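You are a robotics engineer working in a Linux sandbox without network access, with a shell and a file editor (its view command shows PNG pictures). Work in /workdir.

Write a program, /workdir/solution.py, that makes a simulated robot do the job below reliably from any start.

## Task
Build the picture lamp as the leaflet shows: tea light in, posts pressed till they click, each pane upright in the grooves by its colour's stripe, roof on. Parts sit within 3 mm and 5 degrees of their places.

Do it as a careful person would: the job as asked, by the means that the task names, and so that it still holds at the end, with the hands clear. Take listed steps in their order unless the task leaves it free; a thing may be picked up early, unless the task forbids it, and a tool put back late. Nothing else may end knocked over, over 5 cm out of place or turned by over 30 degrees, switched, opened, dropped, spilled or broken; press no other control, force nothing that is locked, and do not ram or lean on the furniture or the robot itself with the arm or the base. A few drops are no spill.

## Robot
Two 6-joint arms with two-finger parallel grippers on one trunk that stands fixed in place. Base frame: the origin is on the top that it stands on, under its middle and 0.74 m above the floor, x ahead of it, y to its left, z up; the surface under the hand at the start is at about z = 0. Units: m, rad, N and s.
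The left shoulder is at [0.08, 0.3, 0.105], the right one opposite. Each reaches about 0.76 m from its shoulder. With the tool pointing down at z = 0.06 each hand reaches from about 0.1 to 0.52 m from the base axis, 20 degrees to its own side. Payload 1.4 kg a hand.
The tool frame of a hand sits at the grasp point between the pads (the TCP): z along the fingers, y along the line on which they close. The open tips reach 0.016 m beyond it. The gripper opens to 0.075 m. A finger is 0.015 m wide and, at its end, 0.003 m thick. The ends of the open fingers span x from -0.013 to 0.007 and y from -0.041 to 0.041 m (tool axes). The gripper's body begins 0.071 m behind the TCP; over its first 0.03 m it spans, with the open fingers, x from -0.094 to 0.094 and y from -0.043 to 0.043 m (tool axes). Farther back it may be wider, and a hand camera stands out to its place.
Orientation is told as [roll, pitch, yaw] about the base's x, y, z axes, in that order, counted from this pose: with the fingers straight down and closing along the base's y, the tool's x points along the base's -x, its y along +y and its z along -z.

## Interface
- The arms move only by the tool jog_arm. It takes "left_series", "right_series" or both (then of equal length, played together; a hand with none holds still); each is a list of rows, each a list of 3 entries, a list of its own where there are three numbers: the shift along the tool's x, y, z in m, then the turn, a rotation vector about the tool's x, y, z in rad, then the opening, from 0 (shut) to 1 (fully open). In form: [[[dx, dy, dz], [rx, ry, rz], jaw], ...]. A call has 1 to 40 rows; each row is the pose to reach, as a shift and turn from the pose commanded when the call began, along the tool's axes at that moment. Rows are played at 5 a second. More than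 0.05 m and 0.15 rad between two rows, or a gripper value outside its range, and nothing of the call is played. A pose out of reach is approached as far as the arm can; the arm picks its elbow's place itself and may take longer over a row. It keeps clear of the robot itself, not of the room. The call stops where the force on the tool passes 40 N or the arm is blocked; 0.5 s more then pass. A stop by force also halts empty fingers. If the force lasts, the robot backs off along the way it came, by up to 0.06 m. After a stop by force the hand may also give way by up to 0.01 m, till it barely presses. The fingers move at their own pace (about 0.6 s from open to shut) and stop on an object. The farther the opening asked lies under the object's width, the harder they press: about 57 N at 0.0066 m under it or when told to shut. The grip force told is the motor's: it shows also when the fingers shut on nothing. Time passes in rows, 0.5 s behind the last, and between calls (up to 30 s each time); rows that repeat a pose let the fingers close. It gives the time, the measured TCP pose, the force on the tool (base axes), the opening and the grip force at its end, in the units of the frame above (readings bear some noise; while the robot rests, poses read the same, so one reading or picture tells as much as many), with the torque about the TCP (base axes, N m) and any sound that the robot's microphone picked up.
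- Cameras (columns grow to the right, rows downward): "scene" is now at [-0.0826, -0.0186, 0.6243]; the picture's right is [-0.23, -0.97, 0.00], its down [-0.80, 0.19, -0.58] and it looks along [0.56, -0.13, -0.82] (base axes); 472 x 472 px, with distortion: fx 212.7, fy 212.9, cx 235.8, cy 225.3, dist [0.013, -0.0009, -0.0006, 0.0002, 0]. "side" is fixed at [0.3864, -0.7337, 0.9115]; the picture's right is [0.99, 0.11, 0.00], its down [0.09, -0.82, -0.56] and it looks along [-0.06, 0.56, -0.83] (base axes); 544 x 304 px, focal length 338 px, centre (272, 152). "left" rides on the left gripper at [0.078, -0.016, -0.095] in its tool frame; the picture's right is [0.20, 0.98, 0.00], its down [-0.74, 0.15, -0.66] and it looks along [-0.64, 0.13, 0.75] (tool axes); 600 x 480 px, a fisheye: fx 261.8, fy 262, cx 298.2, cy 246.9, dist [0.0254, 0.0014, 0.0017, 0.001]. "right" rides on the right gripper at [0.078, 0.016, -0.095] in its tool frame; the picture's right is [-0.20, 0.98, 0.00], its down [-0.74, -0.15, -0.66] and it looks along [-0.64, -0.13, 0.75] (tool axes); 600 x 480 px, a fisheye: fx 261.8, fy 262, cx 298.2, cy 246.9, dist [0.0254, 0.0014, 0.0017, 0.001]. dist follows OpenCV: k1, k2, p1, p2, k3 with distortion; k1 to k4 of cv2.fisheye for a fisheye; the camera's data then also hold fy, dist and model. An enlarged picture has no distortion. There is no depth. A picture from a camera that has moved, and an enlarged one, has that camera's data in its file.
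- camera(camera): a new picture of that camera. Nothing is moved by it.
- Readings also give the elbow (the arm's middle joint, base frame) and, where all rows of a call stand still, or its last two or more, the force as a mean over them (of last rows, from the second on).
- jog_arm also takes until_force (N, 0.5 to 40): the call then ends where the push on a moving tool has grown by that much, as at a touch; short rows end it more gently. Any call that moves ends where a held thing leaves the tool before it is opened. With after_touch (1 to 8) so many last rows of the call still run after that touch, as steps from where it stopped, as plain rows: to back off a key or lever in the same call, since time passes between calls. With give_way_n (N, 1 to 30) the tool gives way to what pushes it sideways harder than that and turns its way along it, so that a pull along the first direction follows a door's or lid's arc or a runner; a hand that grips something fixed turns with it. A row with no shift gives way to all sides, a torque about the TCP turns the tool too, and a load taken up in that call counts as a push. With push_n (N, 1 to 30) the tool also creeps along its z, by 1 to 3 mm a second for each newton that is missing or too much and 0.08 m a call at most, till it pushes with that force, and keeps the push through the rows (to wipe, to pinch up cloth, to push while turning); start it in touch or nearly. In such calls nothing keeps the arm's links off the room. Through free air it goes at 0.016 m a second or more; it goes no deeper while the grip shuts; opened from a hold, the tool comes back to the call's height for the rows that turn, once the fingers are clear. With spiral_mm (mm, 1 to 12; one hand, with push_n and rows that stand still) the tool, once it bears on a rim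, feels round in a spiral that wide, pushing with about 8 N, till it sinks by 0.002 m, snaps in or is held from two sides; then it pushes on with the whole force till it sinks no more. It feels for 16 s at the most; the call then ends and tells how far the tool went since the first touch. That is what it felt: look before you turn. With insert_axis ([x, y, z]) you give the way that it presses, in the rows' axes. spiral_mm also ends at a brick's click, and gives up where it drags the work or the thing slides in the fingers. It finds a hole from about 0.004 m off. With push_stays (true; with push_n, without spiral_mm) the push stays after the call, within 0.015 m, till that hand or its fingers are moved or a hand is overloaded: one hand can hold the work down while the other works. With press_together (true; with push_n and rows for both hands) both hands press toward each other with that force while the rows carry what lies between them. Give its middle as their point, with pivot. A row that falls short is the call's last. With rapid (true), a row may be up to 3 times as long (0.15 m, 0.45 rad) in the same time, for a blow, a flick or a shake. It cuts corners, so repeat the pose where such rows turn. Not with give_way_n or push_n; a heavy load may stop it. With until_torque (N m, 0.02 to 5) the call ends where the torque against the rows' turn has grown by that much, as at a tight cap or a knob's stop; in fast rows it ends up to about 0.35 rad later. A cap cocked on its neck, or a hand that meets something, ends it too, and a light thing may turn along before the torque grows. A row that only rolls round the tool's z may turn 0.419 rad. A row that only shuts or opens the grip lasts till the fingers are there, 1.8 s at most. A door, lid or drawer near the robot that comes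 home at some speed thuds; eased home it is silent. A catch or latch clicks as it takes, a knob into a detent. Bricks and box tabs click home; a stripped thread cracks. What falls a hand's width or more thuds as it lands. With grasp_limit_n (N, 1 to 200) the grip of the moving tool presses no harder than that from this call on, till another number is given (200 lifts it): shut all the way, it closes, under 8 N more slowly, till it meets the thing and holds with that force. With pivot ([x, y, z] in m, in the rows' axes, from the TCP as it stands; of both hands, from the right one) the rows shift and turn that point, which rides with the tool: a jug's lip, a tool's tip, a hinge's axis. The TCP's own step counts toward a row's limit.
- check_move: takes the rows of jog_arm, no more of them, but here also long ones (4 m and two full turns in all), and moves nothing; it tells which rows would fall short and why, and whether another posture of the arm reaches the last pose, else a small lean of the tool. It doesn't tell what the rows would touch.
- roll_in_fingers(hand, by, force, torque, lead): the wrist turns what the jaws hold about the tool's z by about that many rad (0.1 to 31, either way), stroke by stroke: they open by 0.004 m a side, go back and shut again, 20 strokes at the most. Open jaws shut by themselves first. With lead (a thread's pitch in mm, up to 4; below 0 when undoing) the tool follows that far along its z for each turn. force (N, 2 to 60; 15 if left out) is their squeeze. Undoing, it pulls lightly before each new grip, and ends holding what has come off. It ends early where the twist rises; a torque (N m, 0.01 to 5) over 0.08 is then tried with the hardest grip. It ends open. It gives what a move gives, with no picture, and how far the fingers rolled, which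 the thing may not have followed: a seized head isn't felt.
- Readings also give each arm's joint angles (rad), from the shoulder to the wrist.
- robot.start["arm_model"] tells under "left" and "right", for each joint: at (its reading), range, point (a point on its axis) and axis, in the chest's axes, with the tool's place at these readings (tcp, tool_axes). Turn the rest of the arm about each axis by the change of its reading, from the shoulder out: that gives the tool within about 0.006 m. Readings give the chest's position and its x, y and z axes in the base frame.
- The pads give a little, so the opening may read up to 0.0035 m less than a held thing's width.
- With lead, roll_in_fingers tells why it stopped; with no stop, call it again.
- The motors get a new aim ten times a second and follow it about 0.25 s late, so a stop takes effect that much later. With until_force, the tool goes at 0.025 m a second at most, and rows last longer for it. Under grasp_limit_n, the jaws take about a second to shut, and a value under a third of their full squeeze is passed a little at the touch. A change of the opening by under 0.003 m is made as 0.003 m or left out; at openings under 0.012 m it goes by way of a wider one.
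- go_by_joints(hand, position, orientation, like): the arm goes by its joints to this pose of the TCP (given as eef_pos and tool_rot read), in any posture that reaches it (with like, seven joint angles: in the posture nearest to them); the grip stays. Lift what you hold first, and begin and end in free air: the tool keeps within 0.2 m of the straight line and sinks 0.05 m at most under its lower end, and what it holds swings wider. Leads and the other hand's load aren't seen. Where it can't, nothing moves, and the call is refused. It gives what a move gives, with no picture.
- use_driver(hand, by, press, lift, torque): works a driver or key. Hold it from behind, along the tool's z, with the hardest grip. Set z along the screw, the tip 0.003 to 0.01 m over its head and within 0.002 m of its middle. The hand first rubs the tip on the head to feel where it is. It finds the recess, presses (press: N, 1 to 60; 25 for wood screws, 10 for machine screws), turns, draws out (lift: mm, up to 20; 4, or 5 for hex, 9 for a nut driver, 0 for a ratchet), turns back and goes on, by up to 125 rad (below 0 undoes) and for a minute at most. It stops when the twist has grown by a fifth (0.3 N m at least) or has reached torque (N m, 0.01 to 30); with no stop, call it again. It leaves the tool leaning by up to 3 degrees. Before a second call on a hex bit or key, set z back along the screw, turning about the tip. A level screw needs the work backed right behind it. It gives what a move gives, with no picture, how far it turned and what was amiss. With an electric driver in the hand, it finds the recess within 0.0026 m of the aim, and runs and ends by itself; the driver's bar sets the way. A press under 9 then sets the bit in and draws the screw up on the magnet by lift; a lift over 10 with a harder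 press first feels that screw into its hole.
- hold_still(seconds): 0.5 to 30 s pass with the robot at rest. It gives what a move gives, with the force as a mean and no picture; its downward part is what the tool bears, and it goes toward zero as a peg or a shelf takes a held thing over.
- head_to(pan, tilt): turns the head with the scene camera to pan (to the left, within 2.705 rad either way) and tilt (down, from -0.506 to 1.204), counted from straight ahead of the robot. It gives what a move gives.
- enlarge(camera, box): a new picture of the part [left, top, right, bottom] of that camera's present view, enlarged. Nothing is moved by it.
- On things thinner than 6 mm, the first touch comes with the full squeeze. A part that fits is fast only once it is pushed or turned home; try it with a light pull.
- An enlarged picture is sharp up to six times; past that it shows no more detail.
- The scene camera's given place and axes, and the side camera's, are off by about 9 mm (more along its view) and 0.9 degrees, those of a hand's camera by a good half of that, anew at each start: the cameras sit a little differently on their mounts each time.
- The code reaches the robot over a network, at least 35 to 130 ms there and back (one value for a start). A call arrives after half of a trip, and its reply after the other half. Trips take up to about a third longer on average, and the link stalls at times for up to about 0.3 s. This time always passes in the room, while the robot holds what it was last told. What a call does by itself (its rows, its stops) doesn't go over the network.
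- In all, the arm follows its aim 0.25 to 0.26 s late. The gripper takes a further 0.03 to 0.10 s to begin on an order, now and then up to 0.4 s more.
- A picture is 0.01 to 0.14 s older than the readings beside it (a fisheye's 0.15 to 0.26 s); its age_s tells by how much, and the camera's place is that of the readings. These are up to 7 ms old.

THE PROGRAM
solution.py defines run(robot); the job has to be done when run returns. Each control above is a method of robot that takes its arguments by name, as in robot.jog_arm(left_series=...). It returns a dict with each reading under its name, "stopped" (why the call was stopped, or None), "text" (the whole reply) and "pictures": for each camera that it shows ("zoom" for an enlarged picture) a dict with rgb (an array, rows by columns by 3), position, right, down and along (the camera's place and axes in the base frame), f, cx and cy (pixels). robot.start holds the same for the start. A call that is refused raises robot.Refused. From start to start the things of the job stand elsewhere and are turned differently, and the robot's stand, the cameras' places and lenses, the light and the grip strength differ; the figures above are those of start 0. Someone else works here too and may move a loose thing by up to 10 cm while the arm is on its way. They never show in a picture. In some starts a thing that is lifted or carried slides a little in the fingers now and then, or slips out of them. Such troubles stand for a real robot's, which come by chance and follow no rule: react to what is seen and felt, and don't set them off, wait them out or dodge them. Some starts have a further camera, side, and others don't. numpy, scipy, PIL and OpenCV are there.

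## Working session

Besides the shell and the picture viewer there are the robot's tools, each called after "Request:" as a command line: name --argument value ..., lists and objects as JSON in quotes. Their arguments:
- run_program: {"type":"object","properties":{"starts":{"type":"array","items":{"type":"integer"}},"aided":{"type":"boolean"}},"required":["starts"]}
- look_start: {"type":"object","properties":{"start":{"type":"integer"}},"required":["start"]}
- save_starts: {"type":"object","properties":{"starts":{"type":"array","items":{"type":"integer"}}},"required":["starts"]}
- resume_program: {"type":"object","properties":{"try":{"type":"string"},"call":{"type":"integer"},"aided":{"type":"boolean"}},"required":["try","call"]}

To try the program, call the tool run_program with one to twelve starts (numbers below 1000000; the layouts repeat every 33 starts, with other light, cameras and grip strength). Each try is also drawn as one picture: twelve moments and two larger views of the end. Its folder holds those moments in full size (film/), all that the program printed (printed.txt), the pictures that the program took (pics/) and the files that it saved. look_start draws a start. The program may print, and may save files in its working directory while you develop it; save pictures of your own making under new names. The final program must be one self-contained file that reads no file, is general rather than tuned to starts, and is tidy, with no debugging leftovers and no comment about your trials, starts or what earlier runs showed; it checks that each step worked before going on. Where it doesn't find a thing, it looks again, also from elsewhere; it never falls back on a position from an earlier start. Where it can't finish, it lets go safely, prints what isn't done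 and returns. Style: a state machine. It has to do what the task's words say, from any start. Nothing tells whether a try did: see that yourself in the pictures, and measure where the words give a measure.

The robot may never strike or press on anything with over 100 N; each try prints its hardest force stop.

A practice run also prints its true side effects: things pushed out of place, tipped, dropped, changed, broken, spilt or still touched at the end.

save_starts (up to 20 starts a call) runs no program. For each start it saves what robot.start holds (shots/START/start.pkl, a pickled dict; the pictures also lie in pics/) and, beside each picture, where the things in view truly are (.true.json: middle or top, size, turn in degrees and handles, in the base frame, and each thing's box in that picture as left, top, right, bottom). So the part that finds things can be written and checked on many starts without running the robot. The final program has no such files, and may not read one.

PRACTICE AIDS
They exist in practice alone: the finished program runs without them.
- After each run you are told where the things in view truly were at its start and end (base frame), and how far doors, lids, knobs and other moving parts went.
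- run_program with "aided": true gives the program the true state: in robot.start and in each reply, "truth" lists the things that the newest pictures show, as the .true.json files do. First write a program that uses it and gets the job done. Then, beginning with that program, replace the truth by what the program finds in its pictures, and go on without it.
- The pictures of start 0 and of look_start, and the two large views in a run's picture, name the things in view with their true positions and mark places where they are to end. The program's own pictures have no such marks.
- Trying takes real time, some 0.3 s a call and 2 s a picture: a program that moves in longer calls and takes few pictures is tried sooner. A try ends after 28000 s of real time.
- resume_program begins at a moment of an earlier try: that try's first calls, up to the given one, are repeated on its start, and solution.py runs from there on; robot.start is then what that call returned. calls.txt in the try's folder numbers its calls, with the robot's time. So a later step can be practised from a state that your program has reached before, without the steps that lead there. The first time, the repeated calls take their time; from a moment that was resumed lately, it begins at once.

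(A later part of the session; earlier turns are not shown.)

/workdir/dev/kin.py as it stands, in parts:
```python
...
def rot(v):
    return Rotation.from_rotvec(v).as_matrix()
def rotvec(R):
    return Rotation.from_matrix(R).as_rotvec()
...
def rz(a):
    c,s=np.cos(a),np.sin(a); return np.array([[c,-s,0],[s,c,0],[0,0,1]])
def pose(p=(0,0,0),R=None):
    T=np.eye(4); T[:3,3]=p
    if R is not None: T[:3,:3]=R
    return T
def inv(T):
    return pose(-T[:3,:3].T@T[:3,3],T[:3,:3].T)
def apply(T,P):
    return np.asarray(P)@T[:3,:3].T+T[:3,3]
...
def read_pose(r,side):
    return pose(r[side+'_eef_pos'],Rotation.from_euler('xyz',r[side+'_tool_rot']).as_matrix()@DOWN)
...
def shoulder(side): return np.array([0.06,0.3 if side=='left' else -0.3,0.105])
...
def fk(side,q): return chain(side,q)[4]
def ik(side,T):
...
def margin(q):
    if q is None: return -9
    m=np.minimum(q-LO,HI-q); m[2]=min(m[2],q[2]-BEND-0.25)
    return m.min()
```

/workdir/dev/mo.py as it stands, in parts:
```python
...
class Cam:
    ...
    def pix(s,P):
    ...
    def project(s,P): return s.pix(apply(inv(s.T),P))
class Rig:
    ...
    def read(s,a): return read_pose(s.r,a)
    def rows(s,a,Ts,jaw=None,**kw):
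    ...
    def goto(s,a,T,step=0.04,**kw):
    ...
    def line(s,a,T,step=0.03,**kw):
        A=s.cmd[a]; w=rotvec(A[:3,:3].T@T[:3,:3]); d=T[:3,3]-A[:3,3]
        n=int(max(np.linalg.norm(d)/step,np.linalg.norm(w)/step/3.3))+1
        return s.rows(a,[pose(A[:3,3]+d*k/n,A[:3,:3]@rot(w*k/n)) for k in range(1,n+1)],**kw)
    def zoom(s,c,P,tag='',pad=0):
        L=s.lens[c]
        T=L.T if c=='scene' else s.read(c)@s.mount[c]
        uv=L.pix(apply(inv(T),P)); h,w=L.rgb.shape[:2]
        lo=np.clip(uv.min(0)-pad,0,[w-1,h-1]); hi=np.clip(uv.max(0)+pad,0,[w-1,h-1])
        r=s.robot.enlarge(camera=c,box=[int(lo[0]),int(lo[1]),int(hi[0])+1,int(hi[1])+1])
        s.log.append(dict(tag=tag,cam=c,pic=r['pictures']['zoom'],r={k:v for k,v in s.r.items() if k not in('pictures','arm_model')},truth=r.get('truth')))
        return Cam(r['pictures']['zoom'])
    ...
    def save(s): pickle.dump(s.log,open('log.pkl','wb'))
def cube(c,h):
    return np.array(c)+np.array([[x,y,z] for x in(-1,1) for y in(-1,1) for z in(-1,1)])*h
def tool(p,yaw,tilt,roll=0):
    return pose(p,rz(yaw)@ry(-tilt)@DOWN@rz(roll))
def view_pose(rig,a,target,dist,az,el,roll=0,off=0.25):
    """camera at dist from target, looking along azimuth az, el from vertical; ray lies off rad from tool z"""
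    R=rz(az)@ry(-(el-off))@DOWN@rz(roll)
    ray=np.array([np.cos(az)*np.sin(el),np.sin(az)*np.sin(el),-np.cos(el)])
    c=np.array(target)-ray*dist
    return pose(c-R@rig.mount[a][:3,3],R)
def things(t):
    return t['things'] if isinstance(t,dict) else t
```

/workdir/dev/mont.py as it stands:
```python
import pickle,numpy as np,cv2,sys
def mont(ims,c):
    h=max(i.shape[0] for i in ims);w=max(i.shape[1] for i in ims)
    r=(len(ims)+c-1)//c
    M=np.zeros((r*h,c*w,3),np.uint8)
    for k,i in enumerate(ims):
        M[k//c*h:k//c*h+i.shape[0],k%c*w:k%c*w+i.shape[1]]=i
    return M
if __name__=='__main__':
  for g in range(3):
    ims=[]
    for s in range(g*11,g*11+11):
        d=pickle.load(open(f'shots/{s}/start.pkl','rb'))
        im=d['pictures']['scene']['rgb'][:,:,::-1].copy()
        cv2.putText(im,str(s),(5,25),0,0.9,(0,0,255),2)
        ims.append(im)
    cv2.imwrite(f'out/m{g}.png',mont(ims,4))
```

View /workdir/out/a.png

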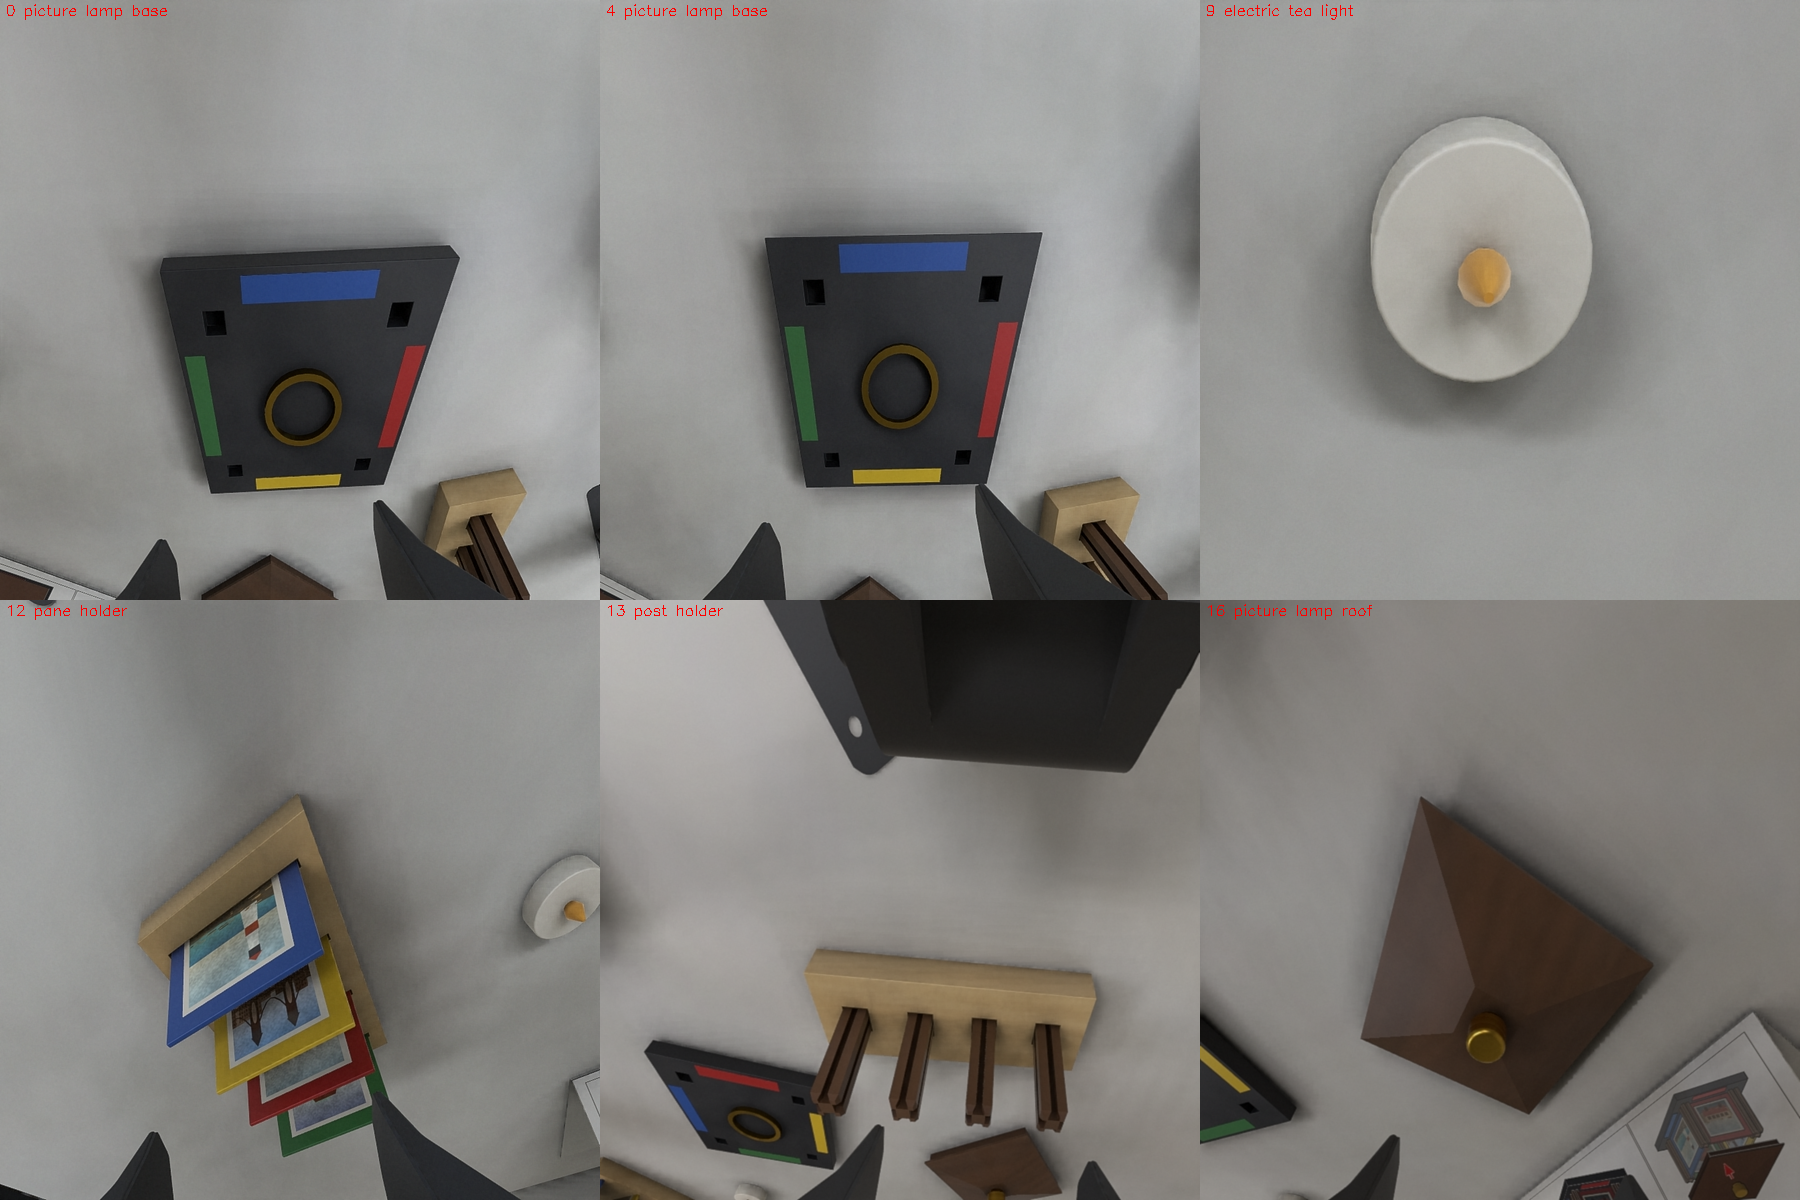

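```bash
cd /workdir; cat > dev/t.py <<'E'
import sys; sys.path.insert(0,'/workdir/dev')
from mo import *
from mont import mont
L=pickle.load(open('/workdir/runs/005_start9/log.pkl','rb'))
ims=[]
for l in L[22:25]:
    c=Cam(l['pic']); T=read_pose(l['r'],'left'); im=cv2.resize(c.rgb[:,:,::-1],None,fx=1.3,fy=1.3)
    im=np.clip((im/255.)**0.6*255,0,255).astype(np.uint8)
    def ln(a,b,col):
        p=c.project(apply(T,[a,b]))*1.3; cv2.line(im,tuple(p[0].astype(int)),tuple(p[1].astype(int)),col,1)
    ln([0,0,0],[0.05,0,0],(0,0,255)); ln([0,0,0],[0,0.05,0],(0,255,0)); ln([0,0,0],[0,0,-0.15],(255,0,0))
    ln([-0.044,0,0],[-0.044,0,-0.166],(255,255,0))
    ln([0.078,-0.016,-0.095],[0,0,0],(0,255,255))
    ims.append(im)
cv2.imwrite('/workdir/out/a.png',mont(ims,3))
E
python3 dev/t.py
```

```text
(no output)
```

View /workdir/out/a.png

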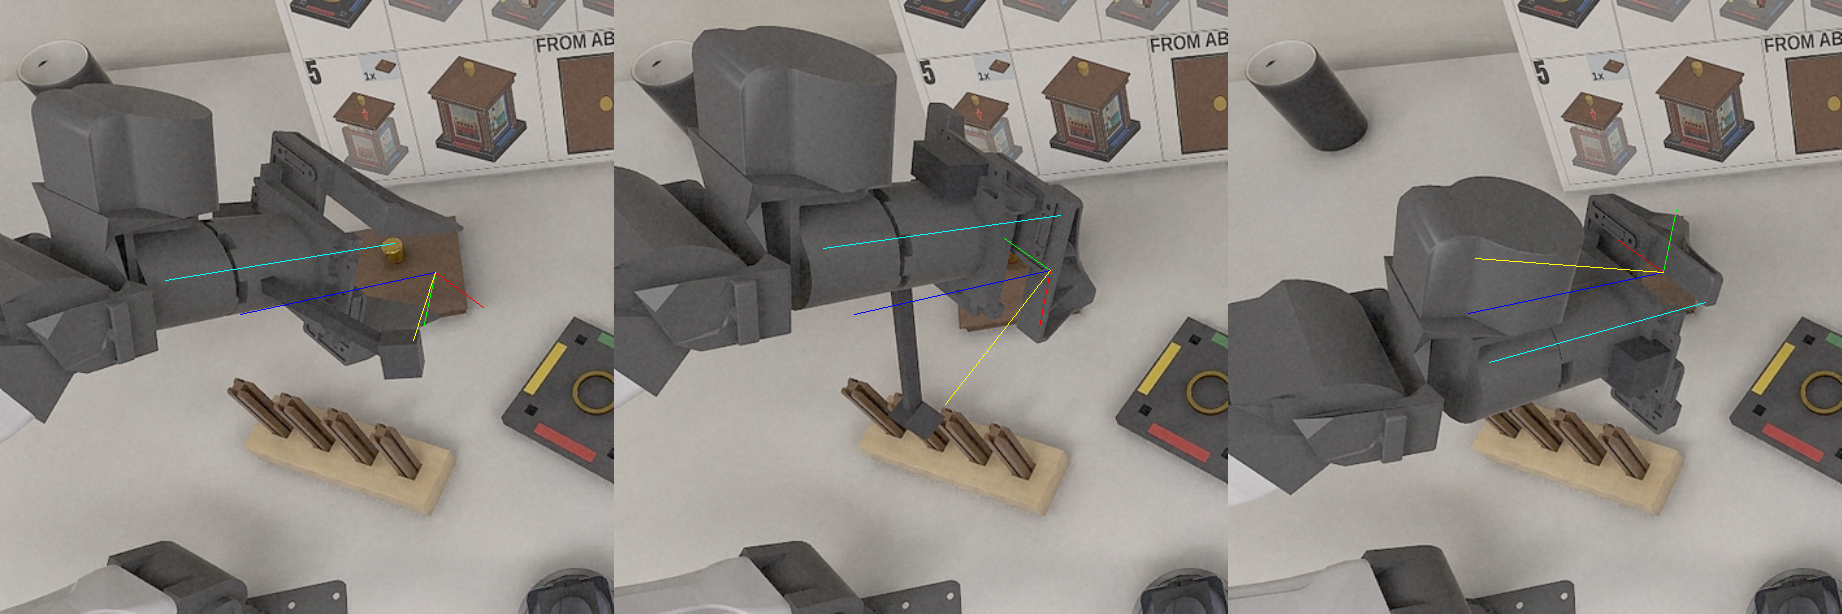

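```bash
cd /workdir
cat > dev/t.py <<'E'
import sys; sys.path.insert(0,'/workdir/dev')
from mo import *
from mont import mont
import json
ims=[]
for s in range(33):
    d=pickle.load(open(f'shots/{s}/start.pkl','rb'))
    th={t['name']:t for t in json.load(open(f'shots/{s}/pics/000_scene.true.json'))['things']}
    im=d['pictures']['scene']['rgb']
    row=[]
    for n in ['picture lamp base','pane holder','post holder']:
        if n not in th: row.append(np.zeros((100,100,3),np.uint8)); continue
        b=th[n]['box']; cx,cy=(b[0]+b[2])//2,(b[1]+b[3])//2-(0 if 'base' in n else 8)
        row.append(cv2.resize(im[cy-36:cy+36,cx-36:cx+36,::-1],(100,100),interpolation=cv2.INTER_CUBIC))
    ims.append(np.hstack(row))
cv2.imwrite('out/a.png',mont(ims,5))
E
python3 dev/t.py
```

```text
(no output)
```

View /workdir/out/a.png

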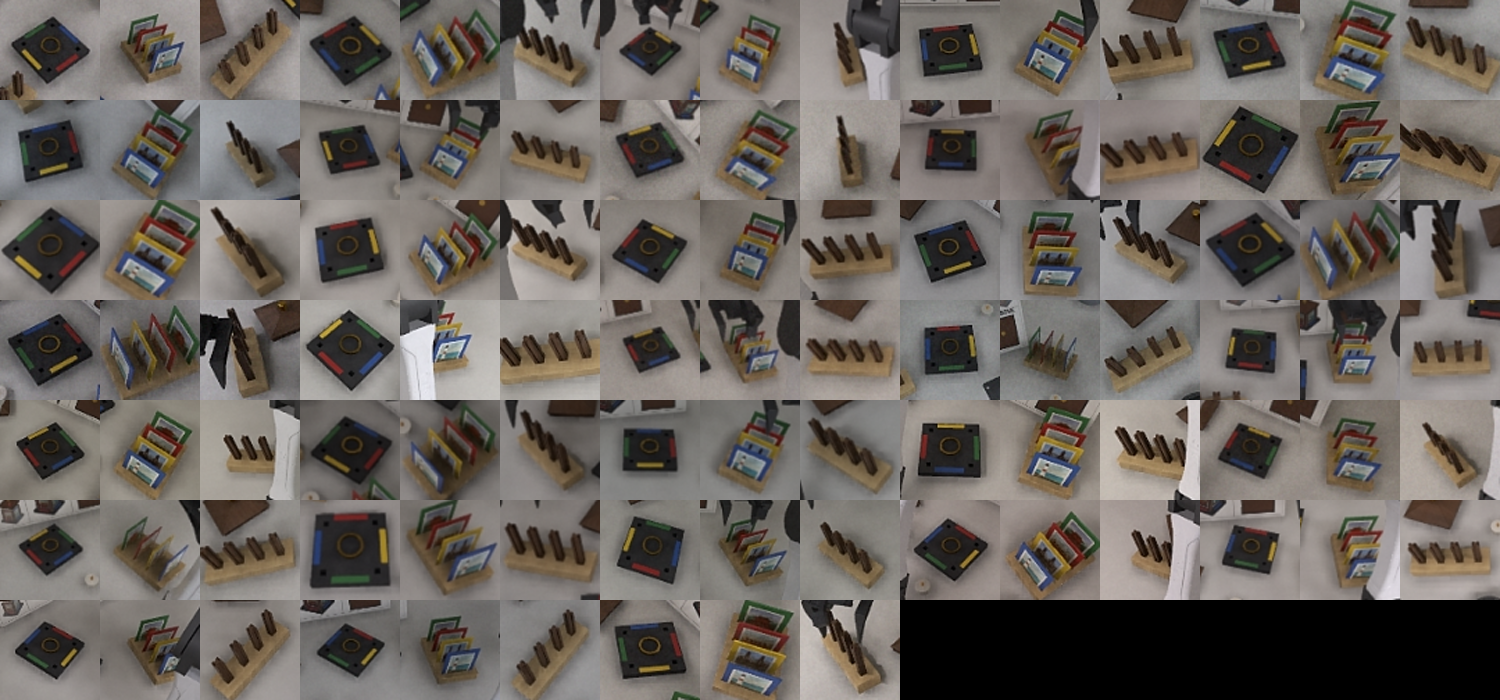

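```bash
cd /workdir; cat > dev/t.py <<'E'
import sys; sys.path.insert(0,'/workdir/dev')
from mo import *
import json,glob,collections
S=collections.defaultdict(set)
for s in range(33):
    th={}
    for f in glob.glob(f'shots/{s}/pics/*.true.json'):
        for t in json.load(open(f))['things']:
            S[t['name']].add((tuple(t['size']),t['tilt'],tuple(t['foot_top_z']))); th[t['name']]=t
    h=th['pane holder']; T=inv(pose(h['centre'],rz(np.radians(h['yaw']))))
    if s<12: print(s,[(c,apply(T,th[c+' picture pane']['centre'])[:2].round(3).tolist(),th[c+' picture pane']['yaw']-h['yaw']) for c in ['blue','yellow','red','green']])
for k,v in S.items(): print(k,v)
L=pickle.load(open('/workdir/runs/005_start9/log.pkl','rb'))
def smp(i,pts):
    im=L[i]['pic']['rgb'].astype(float); w=np.percentile(im.reshape(-1,3),75,axis=0)
    for n,(x,y) in pts.items(): print(n,(im[y-2:y+3,x-2:x+3].mean((0,1))/w).round(2))
smp(0,dict(blue=(310,286),green=(203,400),red=(402,395),yellow=(298,482),base=(300,335),hole=(214,323),ring=(300,371),finger=(410,570),shadow=(300,235)))
smp(12,dict(blue=(310,355),yellow=(345,420),red=(360,465),green=(330,538),wood=(300,230),woodside=(220,275)))
smp(13,dict(wood=(280,415),side=(300,370),post=(225,465),post2=(297,480)))
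smp(16,dict(roof=(330,330),roof2=(220,350),knob=(286,445),roof3=(280,480)))
smp(9,dict(top=(280,200),flame=(285,280),side=(280,128)))
E
python3 dev/t.py
```

```text
0 [('blue', [0.0, -0.062], 0.0), ('yellow', [-0.0, -0.02], 0.0), ('red', [0.0, 0.019], 0.0), ('green', [-0.0, 0.064], 0.0)]
1 [('blue', [-0.001, -0.062], 0.0), ('yellow', [-0.0, -0.019], 0.0), ('red', [0.0, 0.019], 0.0), ('green', [0.0, 0.065], 0.0)]
2 [('blue', [-0.0, -0.062], 0.0), ('yellow', [0.0, -0.02], 0.0), ('red', [0.0, 0.019], 0.0), ('green', [0.0, 0.064], 0.0)]
3 [('blue', [-0.0, -0.062], 0.0), ('yellow', [0.0, -0.02], 0.0), ('red', [0.001, 0.02], 0.0), ('green', [0.001, 0.065], 0.0)]
4 [('blue', [0.0, -0.062], 0.0), ('yellow', [-0.0, -0.02], 0.0), ('red', [-0.001, 0.02], 0.0), ('green', [-0.001, 0.064], 0.0)]
5 [('blue', [0.0, -0.061], 0.0), ('yellow', [0.0, -0.02], 0.0), ('red', [0.0, 0.019], 0.0), ('green', [0.0, 0.064], 0.0)]
6 [('blue', [0.0, -0.062], 0.0), ('yellow', [-0.0, -0.02], 0.0), ('red', [-0.001, 0.019], 0.0), ('green', [-0.001, 0.064], 0.0)]
7 [('blue', [-0.001, -0.062], 0.0), ('yellow', [-0.0, -0.02], 0.0), ('red', [0.0, 0.019], 0.0), ('green', [0.0, 0.064], 0.0)]
8 [('blue', [-0.0, -0.061], 0.0), ('yellow', [0.0, -0.019], 0.0), ('red', [0.0, 0.02], 0.0), ('green', [0.001, 0.064], 0.0)]
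9 [('blue', [-0.001, -0.061], 0.0), ('yellow', [-0.0, -0.019], 0.0), ('red', [-0.0, 0.02], 0.0), ('green', [0.0, 0.064], 0.0)]
10 [('blue', [0.001, -0.061], 0.0), ('yellow', [-0.0, -0.019], 0.0), ('red', [-0.0, 0.02], 0.0), ('green', [-0.0, 0.065], 0.0)]
11 [('blue', [0.001, -0.061], 0.0), ('yellow', [0.001, -0.02], 0.0), ('red', [0.0, 0.02], 0.0), ('green', [0.0, 0.065], 0.0)]
picture lamp base {((0.14, 0.14, 0.025), 0, (0.0, 0.025))}
electric tea light {((0.038, 0.038, 0.036), 0, (0.0, 0.036))}
red picture pane {((0.087, 0.003, 0.098), 2, (0.005, 0.103))}
blue picture pane {((0.087, 0.003, 0.098), 2, (0.005, 0.103))}
green picture pane {((0.087, 0.003, 0.098), 2, (0.005, 0.103))}
yellow picture pane {((0.087, 0.003, 0.098), 2, (0.005, 0.103))}
picture lamp roof {((0.132, 0.132, 0.056), 0, (0.0, 0.056))}
corner post {((0.016, 0.016, 0.11), 0, (0.005, 0.115))}
mug {((0.116, 0.078, 0.095), 0, (0.0, 0.095))}
pane holder {((0.11, 0.16, 0.024), 0, (0.0, 0.024))}
post holder {((0.19, 0.06, 0.03), 0, (0.0, 0.03))}
picture lamp leaflet {((0.42, 0.193, 0.265), 0, (0.0, 0.265))}
snake plant {((0.168, 0.168, 0.5), 0, (0.0, 0.5))}
blue [0.27 0.42 0.78]
green [0.3  0.54 0.33]
red [0.86 0.27 0.27]
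yellow [1.   0.85 0.24]
base [0.27 0.27 0.29]
hole [0.04 0.04 0.04]
ring [0.09 0.06 0.01]
finger [0.24 0.24 0.24]
shadow [0.73 0.73 0.74]
blue [0.3  0.44 0.78]
yellow [0.86 0.72 0.19]
red [0.54 0.14 0.12]
green [0.48 0.61 0.49]
wood [0.87 0.74 0.54]
woodside [0.86 0.74 0.57]
wood [0.78 0.66 0.47]
side [0.83 0.72 0.55]
post [0.48 0.36 0.29]
post2 [0.46 0.34 0.26]
roof [0.43 0.31 0.23]
roof2 [0.58 0.5  0.47]
knob [0.52 0.4  0.09]
roof3 [0.43 0.32 0.25]
top [1.11 1.08 1.05]
flame [1.19 0.9  0.44]
side [1.09 1.1  1.08]
```

```bash
cd /workdir; cat > dev/ba.py <<'E'
# parametric multi-view edge fit, for measuring the parts
import sys; sys.path.insert(0,'/workdir/dev')
from mo import *
from mont import mont
from scipy.optimize import least_squares
from scipy.ndimage import map_coordinates
def delta(x): return pose(x[:3],rot(x[3:6]))
def seg(A,B,n,trim=0.1):
    t=np.linspace(trim,1-trim,n)[:,None]; A=np.array(A,float);B=np.array(B,float)
    return A+(B-A)*t, np.tile((B-A)/np.linalg.norm(B-A),(n,1))
def circ(c,r,n,a0=0,a1=2*np.pi):
    a=np.linspace(a0,a1,n,endpoint=False)
    return np.array(c)+r*np.stack([np.cos(a),np.sin(a),0*a],1), np.stack([-np.sin(a),np.cos(a),0*a],1)
def cat(l): return np.vstack([a for a,b in l]),np.vstack([b for a,b in l])
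def search(cam,T,P,D,R,img):
    C=apply(T,P); uv=cam.pix(C); t=cam.pix(C+D@T[:3,:3].T*1e-4)-uv; t/=np.linalg.norm(t,axis=1,keepdims=True)
    n=np.stack([t[:,1],-t[:,0]],1); s=np.arange(-R-1,R+1.01,0.25)
    prof=0
    for o in (-1,0,1):
        X=uv[:,None]+n[:,None]*s[None,:,None]+t[:,None]*o
        prof=prof+cv2.remap(img,X[...,0].astype('f4'),X[...,1].astype('f4'),cv2.INTER_CUBIC,borderMode=cv2.BORDER_REPLICATE)/3
    g=np.linalg.norm(prof[:,6:]-prof[:,:-6],axis=2); s=s[3:-3]
    k=np.clip(g.argmax(1),1,len(s)-2); i=np.arange(len(P))
    a,b,c=g[i,k-1],g[i,k],g[i,k+1]; off=s[k]+0.25*np.clip(0.5*(a-c)/(a-2*b+c-1e-9),-1,1)
    h,w=img.shape[:2]
    ok=(b>6)&(np.abs(off)<R-0.3)&(uv>3).all(1)&(uv<[w-4,h-4]).all(1)
    return uv+n*off[:,None],n,ok
def fit(cams,Ts,model,par,free,Rs=(6,4,3,2,2),fixT=False):
    par=dict(par); Ts=[T.copy() for T in Ts]
    imgs=[cv2.GaussianBlur(c.rgb.astype('f4'),(0,0),0.6) for c in cams]
    for R in Rs:
        obs=[]
        for v,(c,T,im) in enumerate(zip(cams,Ts,imgs)):
            eye=inv(T)[:3,3]; P,D=model(par,eye,v); obs.append((eye,)+search(c,T,P,D,R,im))
        def res(x):
            p=dict(par); 
            for k,v in zip(free,x): p[k]=par[k]+v
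            out=[]
            for i,(c,T,(eye,m,n,ok)) in enumerate(zip(cams,Ts,obs)):
                P,_=model(p,eye,i); d=x[len(free)+6*i:len(free)+6*i+6]
                out.append((((c.pix(apply(T@delta(d),P))-m)*n).sum(1))[ok]); out.append(d*(1e6 if fixT else 1))
            return np.concatenate(out)
        r=least_squares(res,np.zeros(len(free)+6*len(cams)),loss='cauchy',f_scale=max(0.3,R/6),x_scale=1e-3,max_nfev=8)
        for k,v in zip(free,r.x): par[k]+=v
        Ts=[T@delta(r.x[len(free)+6*i:len(free)+6*i+6]) for i,T in enumerate(Ts)]
    print('med res',np.median(np.abs(r.fun)).round(3),len(r.fun),{k:round(par[k]*1000,2) for k in free})
    return par,Ts
def draw(cam,T,P,sc=1.5,crop=True):
    im=cv2.resize(cam.rgb[:,:,::-1],None,fx=sc,fy=sc,interpolation=cv2.INTER_CUBIC)
    uv=(cam.pix(apply(T,P))+0.5)*sc-0.5
    for p in uv: cv2.circle(im,(int(p[0]*16),int(p[1]*16)),12,(255,0,255),-1,cv2.LINE_AA,4)
    if crop:
        lo=np.maximum(uv.min(0)-30,0).astype(int);hi=(uv.max(0)+30).astype(int); im=im[lo[1]:hi[1],lo[0]:hi[0]]
    return im
def load(run):
    import glob
    return pickle.load(open(sorted(glob.glob(f'/workdir/runs/{run}*'))[-1]+'/log.pkl','rb'))
E
cat > dev/t.py <<'E'
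from ba import *
L=[l for l in load('005') if 'base' in l['tag']]
W=pose([0.225,-0.063,0],rz(np.radians(-132)))
cams=[Cam(l['pic']) for l in L]
def blobs(c):
    h=cv2.cvtColor(c.rgb,cv2.COLOR_RGB2HSV).astype(int); o={}
    for n,hu,s,v in [('red',0,140,70),('green',64,80,40),('blue',111,120,60),('yellow',24,150,110)]:
        m=((np.abs((h[...,0]-hu+90)%180-90)<7)&(h[...,1]>s)&(h[...,2]>v)).astype('u1')
        k,lab,st,ce=cv2.connectedComponentsWithStats(m); o[n]=ce[1+st[1:,4].argmax()]
    return o
c=cams[0]; b=blobs(c)
for n,uv in b.items():
    d=c.T[:3,:3]@np.append((uv-c.c)/c.f,1); print(n,apply(inv(W),c.T[:3,3]+d*(0.025-c.T[2,3])/d[2]))
pos=dict(green=(-1,0),blue=(0,1),red=(1,0),yellow=(0,-1))
import itertools
def model(p,eye,v):
    l=[]
    for k in range(4):
        R=rz(k*np.pi/2); e=R.T@eye; m=[]
        z=0.025; zs=z+p['zs']
        m+=[seg([p['s0'],-p['sl'],zs],[p['s0'],p['sl'],zs],12),seg([p['s1'],-p['sl'],zs],[p['s1'],p['sl'],zs],12)]
        m+=[seg([p['s0'],s*p['sl'],zs],[p['s1'],s*p['sl'],zs],4,0.25) for s in(-1,1)]
        zz=z if e[0]<0.07 else p['z0']
        m+=[seg([0.07,-0.07,zz],[0.07,0.07,zz],20)]
        h,w=p['h'],p['w']
        cs=[[h-w,h-w,z],[h+w,h-w,z],[h+w,h+w,z],[h-w,h+w,z]]
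        m+=[seg(cs[i],cs[(i+1)%4],4,0.25) for i in range(4)]
        l+=[(a@R.T,b@R.T) for a,b in m]
    l+=[circ([0,0,p['rz']],p['r0'],40),circ([0,0,p['rz']],p['r1'],40)]
    return cat(l)
par=dict(s0=0.056,s1=0.068,sl=0.034,zs=0,z0=0,h=0.046,w=0.005,rz=0.033,r0=0.0205,r1=0.0245)
Ts=[]
for c in cams:
    b=blobs(c); T=inv(c.T)@W
    O=np.array([[0.062*x,0.062*y,0.025] for x,y in [(1,0),(0,1),(-1,0),(0,-1)]]); uv=np.array(list(b.values()))
    idx=[np.linalg.norm(uv-u,axis=1).argmin() for u in c.pix(apply(T,O))]
    r=least_squares(lambda x:np.append((c.pix(apply(T@delta(x),O))-uv[idx]).ravel(),x[3:]*50),np.zeros(6))
    Ts.append(T@delta(r.x))
par,Ts=fit(cams,Ts,model,par,['s0','s1','sl','h','w','rz','r0','r1'],Rs=(8,6,5,4))
par,Ts=fit(cams,Ts,model,par,list(par),Rs=(3,2,2))
cv2.imwrite('/workdir/out/a.png',mont([draw(cams[i],Ts[i],model(par,inv(Ts[i])[:3,3],i)[0],2) for i in (0,2,10)],3))
for l,c,T in zip(L,cams,Ts):
    a=l['cam']; true=W@inv(T); M=inv(read_pose(l['r'],a))@c.T
    tt=true@inv(M); rr=read_pose(l['r'],a)
    print(a,'cam err',(true[:3,3]-c.T[:3,3])*1000,'tcp err',(tt[:3,3]-rr[:3,3])*1000,'rot(tool)',np.degrees(rotvec(rr[:3,:3].T@tt[:3,:3])).round(2),ik(a,rr).round(2))
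pickle.dump((W,Ts),open('/workdir/out/base005.pkl','wb'))
E
cd dev; time python3 t.py
```

```text
red [ 0.0071 -0.0659  0.025 ]
green [0.0157 0.0547 0.025 ]
blue [ 0.067  -0.0081  0.025 ]
yellow [-0.0551 -0.0018  0.025 ]Traceback (most recent call last):
  File "/workdir/dev/t.py", line 34, in <module>
    b=blobs(c); T=inv(c.T)@W
  File "/workdir/dev/t.py", line 9, in blobs
    k,lab,st,ce=cv2.connectedComponentsWithStats(m); o[n]=ce[1+st[1:,4].argmax()]
                                                               ~~~~~~~~~~~~~~~^^
ValueError: attempt to get argmax of an empty sequence

real	0m0.755s
user	0m0.679s
sys	0m0.155s
```

View /workdir/out/a.png

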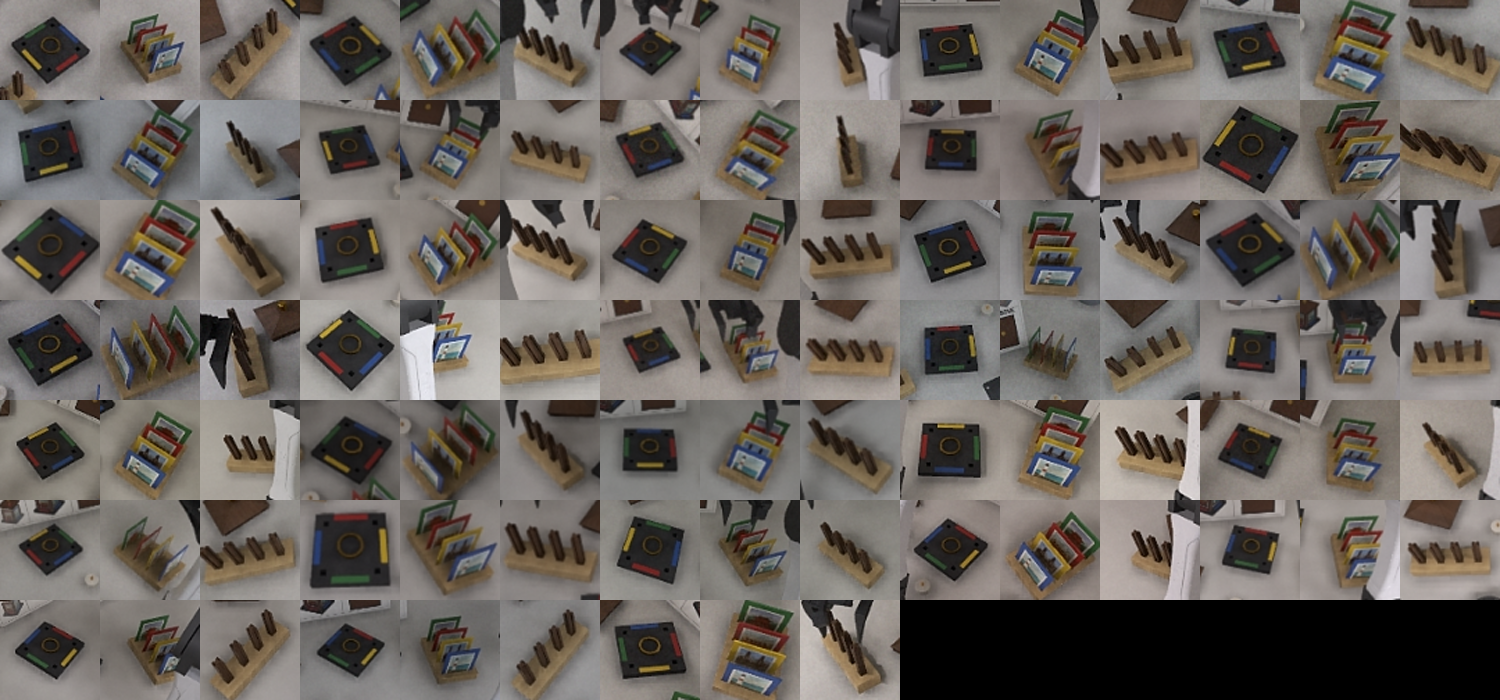

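```bash
cd /workdir/dev; python3 - <<'E'
s=open('t.py').read()
s=s.replace("h=cv2.cvtColor(c.rgb,","h=cv2.cvtColor(np.clip(c.rgb/np.percentile(c.rgb.reshape(-1,3),75,axis=0)*170,0,255).astype('u1'),")
s=s.replace("('green',64,80,40),('blue',111,120,60),('yellow',24,150,110)","('green',64,60,40),('blue',111,90,60),('yellow',24,130,120)").replace("'red',0,140,70","'red',0,110,90")
s=s.replace("[(1,0),(0,1),(-1,0),(0,-1)]","[(0,-1),(0,1),(1,0),(-1,0)]").replace("idx=[np.linalg.norm(uv-u,axis=1).argmin() for u in c.pix(apply(T,O))]","idx=[0,1,2,3]")
open('t.py','w').write(s)
E
time python3 t.py
```

```text
red [ 0.0076 -0.0662  0.025 ]
green [0.0157 0.0546 0.025 ]
blue [ 0.067  -0.0083  0.025 ]
yellow [-0.0551 -0.0016  0.025 ]
med res 0.277 4405 {'s0': np.float64(56.21), 's1': np.float64(67.38), 'sl': np.float64(33.22), 'h': np.float64(48.18), 'w': np.float64(5.45), 'rz': np.float64(27.28), 'r0': np.float64(22.39), 'r1': np.float64(22.39)}
med res 0.119 3875 {'s0': np.float64(56.02), 's1': np.float64(67.15), 'sl': np.float64(33.11), 'zs': np.float64(0.63), 'z0': np.float64(5.59), 'h': np.float64(48.06), 'w': np.float64(5.42), 'rz': np.float64(27.91), 'r0': np.float64(22.29), 'r1': np.float64(22.28)}
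right cam err [13.2098 -0.0059  7.7517] tcp err [8.7291 2.5386 5.7315] rot(tool) [-0.32  1.21 -3.39] [ 0.89 -0.23  1.86  1.16 -0.02 -0.06]
right cam err [8.9313 7.5012 8.9318] tcp err [2.5622 6.6814 7.0877] rot(tool) [-1.58  0.91 -2.79] [ 0.78 -0.1   1.74  1.26 -0.26 -0.85]
right cam err [3.1476 9.8874 7.1012] tcp err [-2.6215  6.4203  7.3105] rot(tool) [-2.   -0.26 -2.43] [ 0.76  0.09  1.55  1.47 -0.34 -1.49]
right cam err [11.5169  6.1261  6.4086] tcp err [5.545  5.8078 4.5878] rot(tool) [-1.14  1.08 -2.95] [ 0.96  0.17  1.44  1.45 -0.05 -0.51]
right cam err [13.7961  1.9969  6.2158] tcp err [9.2378 4.0537 4.6745] rot(tool) [-0.3   1.06 -3.23] [ 0.91  0.23  1.37  1.49 -0.01 -0.06]
right cam err [13.852  -3.4141  6.6903] tcp err [11.5286 -0.4318  5.3304] rot(tool) [ 0.55  1.05 -3.38] [0.87 0.12 1.51 1.43 0.04 0.4 ]
right cam err [  8.1231 -12.0265   3.8789] tcp err [ 10.6424 -10.2089   6.3359] rot(tool) [ 1.7  -0.9  -3.81] [ 1.15 -0.03  1.67  1.47  0.34  1.48]
right cam err [11.7567 -7.8398  6.0382] tcp err [11.2054 -4.4295  5.7801] rot(tool) [ 1.21  0.49 -3.96] [ 1.06 -0.19  1.82  1.26  0.25  0.77]
right cam err [13.0135 -0.9055  8.3362] tcp err [8.3732 2.2292 6.0651] rot(tool) [-0.44  1.29 -3.57] [ 0.86 -0.54  2.14  0.99 -0.04 -0.07]
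left cam err [2.8528 3.139  5.394 ] tcp err [2.8047 5.2774 2.3376] rot(tool) [-1.6   1.95  1.37] [-1.1   0.18  1.46  1.14  0.02  0.04]
left cam err [5.0985 3.6887 3.0809] tcp err [5.4479 5.6141 2.684 ] rot(tool) [-2.55  0.66  1.73] [-1.22  0.23  1.4   1.26 -0.24 -0.74]
left cam err [1.4044 2.4854 7.0164] tcp err [0.902  5.1584 2.8151] rot(tool) [-0.05  2.37  0.98] [-1.02  0.32  1.28  1.3   0.25  0.79]
left cam err [3.7572 4.0527 5.1522] tcp err [3.688  5.6523 1.3267] rot(tool) [-1.47  2.17  1.4 ] [-1.09 -0.12  1.87  0.84  0.03  0.05]
real	0m44.996s
user	0m50.914s
sys	0m0.195s
```

```bash
cd /workdir/dev; cp t.py fit_base.py; cat > t.py <<'E'
from ba import *
L=[l for l in load('005') if 'base' in l['tag']]
W,Ts=pickle.load(open('/workdir/out/base005.pkl','rb'))
ims=[]
for i in (4,8):
    c=Cam(L[i]['pic']); g=np.arange(-80,80,0.2)/1000
    X,Y=np.meshgrid(g,-g); P=np.stack([X,Y,0*X+0.025],-1)
    uv=c.pix(apply(Ts[i],P)).astype('f4')
    im=cv2.remap(c.rgb[:,:,::-1],uv[...,0],uv[...,1],cv2.INTER_CUBIC)
    im=(255*(im/255)**0.5).astype('u1')
    for k in range(0,800,50): im[k,::4]=(255,255,0); im[::4,k]=(255,255,0)
    ims.append(im); print(inv(Ts[i])[:3,3])
cv2.imwrite('/workdir/out/a.png',mont(ims,2))
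E
python3 t.py
```

```text
[0.0656 0.0189 0.2685]
[0.1781 0.033  0.2032]
```

View /workdir/out/a.png

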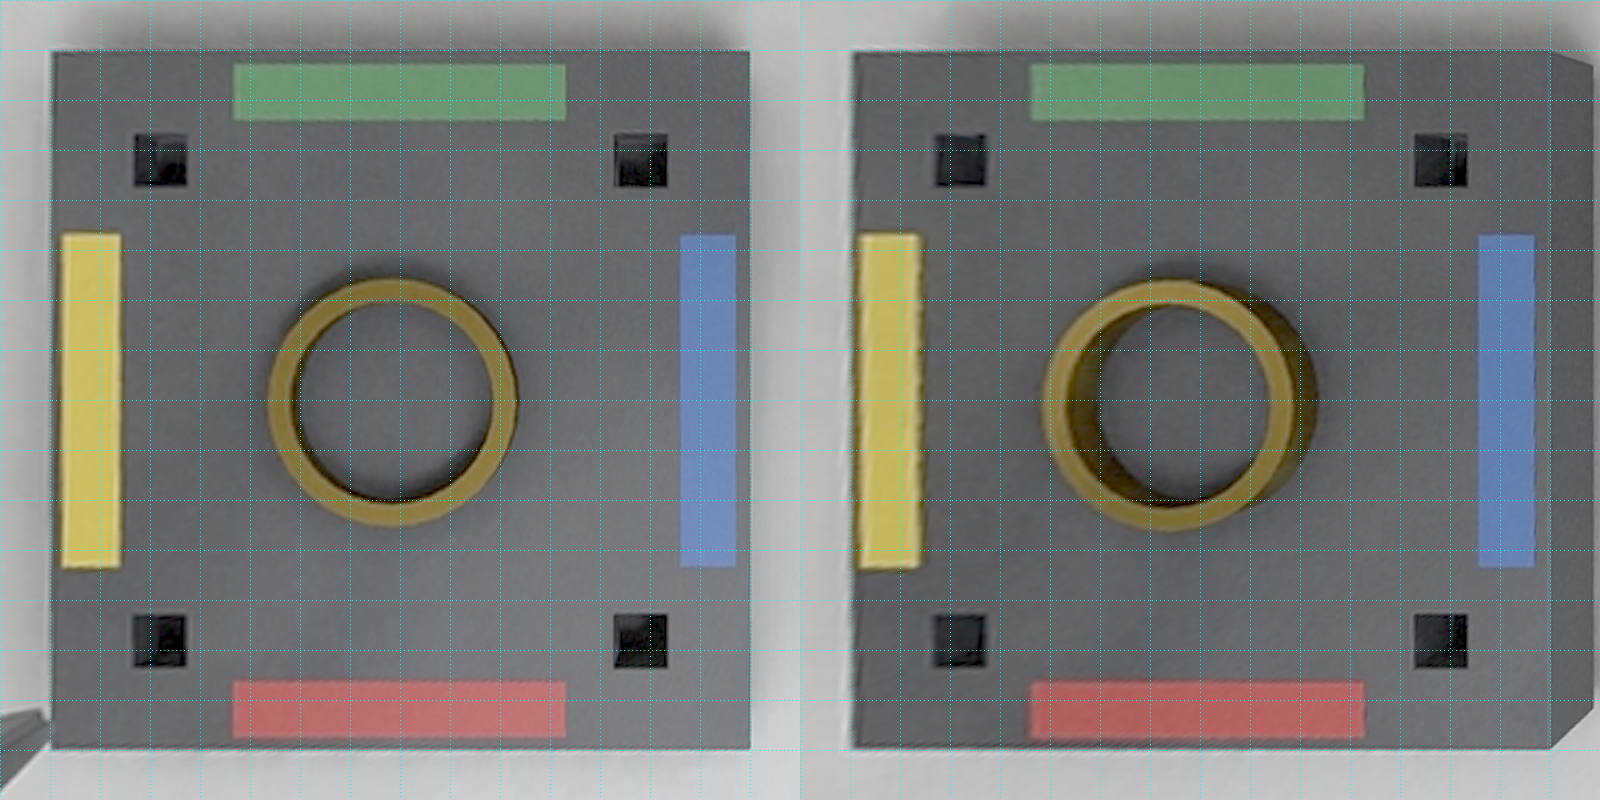

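```bash
cd /workdir; cat > solution.py <<'E'
import sys; sys.path.insert(0,'/workdir/dev')
from mo import *
def run(robot):
    g=Rig(robot)
    th={t['name']:t for t in things(robot.start['truth'])}
    def up(a):
        q=ik(a,g.cmd[a]); q[1:]=[0.0,1.45,1.1,0,0]
        g.goto(a,fk(a,q))
    def still(): g.r=robot.hold_still(seconds=0.5)
    def survey(a,name,c,half,dist,views,zmin=0.14):
        c=np.array(c); d=c-shoulder(a); az0=np.arctan2(d[1],d[0])
        for daz,el in views:
            T=view_pose(g,a,c,dist,az0+daz,el)
            q=ik(a,T)
            if margin(q)<0.03 or T[2,3]<zmin: print(name,daz,el,'no',q,T[2,3]); continue
            g.goto(a,T); still()
            g.zoom(a,cube(c,half),name,10)
    for a in ('left','right'):
        g.goto(a,fk(a,np.array([0.9 if a=='left' else -0.1,0.3,1.4,1.44,0,0])) if a=='left' else fk(a,np.array([0.3,0.3,1.4,1.44,0,0]))) if 0 else None
    up('left');up('right')
    for a,yaw in (('left',0.5),('right',-0.9)):
        g.goto(a,fk(a,np.array([yaw,0.2,1.4,1.44,0,0])))
        for jaw in (1,0.6,0.3,0):
            g.rows(a,[g.cmd[a]]*4,jaw); 
            g.zoom(a,np.array([[x,y,z] for x in(-0.01,0.01) for y in(-0.05,0.05) for z in(-0.04,0.02)])@g.read(a)[:3,:3].T+g.read(a)[:3,3],'fingers %s'%g.r[a+'_opening'])
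        g.rows(a,[g.cmd[a]]*2,1); up(a)
    h=th['post holder']
    survey('left','posts',[h['centre'][0],h['centre'][1],0.06],[0.07,0.08,0.05],0.27,[(0,0.6),(0.7,0.7),(-0.7,0.7),(0,0.9),(0.7,0.9),(-0.7,0.9)],0.15)
    p=[t for t in things(robot.start['truth']) if t['name']=='corner post'][0]['centre']
    survey('left','post top',[p[0],p[1],0.105],[0.012,0.012,0.012],0.16,[(0,0.6),(0.5,0.7),(-0.5,0.7),(0,0.9)],0.14)
    up('left')
    h=th['pane holder']
    survey('right','panes',[h['centre'][0],h['centre'][1],0.05],[0.07,0.07,0.05],0.27,[(0,0.6),(0.7,0.7),(-0.7,0.7),(0,0.9),(1.2,0.9),(-1.2,0.9)],0.14)
    up('right')
    # the left hand seen by the right camera
    TR=tool([0.36,-0.10,0.30],0.9,1.35)
    g.goto('right',TR)
    for roll in (0,-1.57,-0.8,0.8):
        T=tool([0.45,0.06,0.30],-0.55,1.3,roll)
        g.goto('left',T,jaw=0.5); still()
        g.zoom('right',apply(T,cube([-0.02,0,-0.05],[0.08,0.06,0.08])),'hand')
    g.save()
E
```

```text
(no output)
```

Request:
run_program --starts '[22]' --aided true

```text
start 22: the program ran to its end; ended at 74 s after 63 calls; force stops 0; side effects: none; picture: runs/006_start22/film.png
truly, at the start (base frame, m): picture lamp base middle [0.472, -0.022, 0.013], turned 2.0 degrees; electric tea light middle [0.172, -0.019, 0.018], turned -116.0 degrees; red picture pane middle [0.425, -0.265, 0.054], turned -120.0 degrees; blue picture pane middle [0.355, -0.225, 0.054], turned -120.0 degrees; green picture pane middle [0.464, -0.287, 0.054], turned -120.0 degrees; yellow picture pane middle [0.391, -0.246, 0.054], turned -120.0 degrees; picture lamp roof middle [0.431, 0.323, 0.028], turned 42.0 degrees; corner post middle [0.253, 0.289, 0.06], turned -118.0 degrees; corner post middle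 [0.232, 0.249, 0.06], turned -118.0 degrees; corner post middle [0.211, 0.21, 0.06], turned -118.0 degrees; corner post middle [0.189, 0.17, 0.06], turned -118.0 degrees; pane holder middle [0.408, -0.255, 0.012], turned -120.0 degrees; post holder middle [0.221, 0.23, 0.015], turned -118.0 degrees; picture lamp leaflet middle [0.695, 0.094, 0.133], turned -79.0 degrees
truly, at the end (base frame, m): picture lamp base middle [0.472, -0.022, 0.013], turned 2.0 degrees; electric tea light middle [0.172, -0.019, 0.018], turned -116.0 degrees; red picture pane middle [0.425, -0.265, 0.054], turned -120.0 degrees; blue picture pane middle [0.355, -0.225, 0.054], turned -120.0 degrees; green picture pane middle [0.464, -0.287, 0.054], turned -120.0 degrees; yellow picture pane middle [0.391, -0.246, 0.054], turned -120.0 degrees; picture lamp roof middle [0.431, 0.323, 0.028], turned 42.0 degrees; corner post middle [0.253, 0.289, 0.06], turned -118.0 degrees; corner post middle [0.232, 0.249, 0.06], turned -118.0 degrees; corner post middle [0.211, 0.21, 0.06], turned -118.0 degrees; corner post middle [0.189, 0.17, 0.06], turned -118.0 degrees; picture lamp leaflet middle [0.695, 0.094, 0.133], turned -79.0 degrees; pane holder middle [0.408, -0.255, 0.012], turned -120.0 degrees; post holder middle [0.221, 0.23, 0.015], turned -118.0 degrees
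posts 0 0.6 no [-0.2775 -0.5775  1.8229  1.549   0.0454  0.1247] 0.22057169684624317
posts 0.7 0.7 no [-0.9035 -0.5749  1.8437  1.6967 -0.4163 -1.1561] 0.21508709402358075
posts -0.7 0.7 no [ 0.1663 -0.4711  1.8002  1.6733  0.4293  1.246 ] 0.21508709402358075
posts 0 0.9 no [ 0.2957 -0.9813  2.0487  1.5496  0.4034  0.5961] 0.19953943466210317
posts 0.7 0.9 no [-1.5172 -0.5474  1.9469  1.9182 -0.629  -1.8645] 0.19953943466210317
posts -0.7 0.9 no [ 0.6428 -0.4527  1.9016  1.8295  0.6375  1.7981] 0.19953943466210317
panes 1.2 0.9 no [-0.3293  0.3378  1.1961  1.6737 -0.6471 -1.6801] 0.19030459655960838
panes -1.2 0.9 no [0.596  0.1975 1.3767 1.6405 0.6465 1.6919] 0.19030459655960838
```

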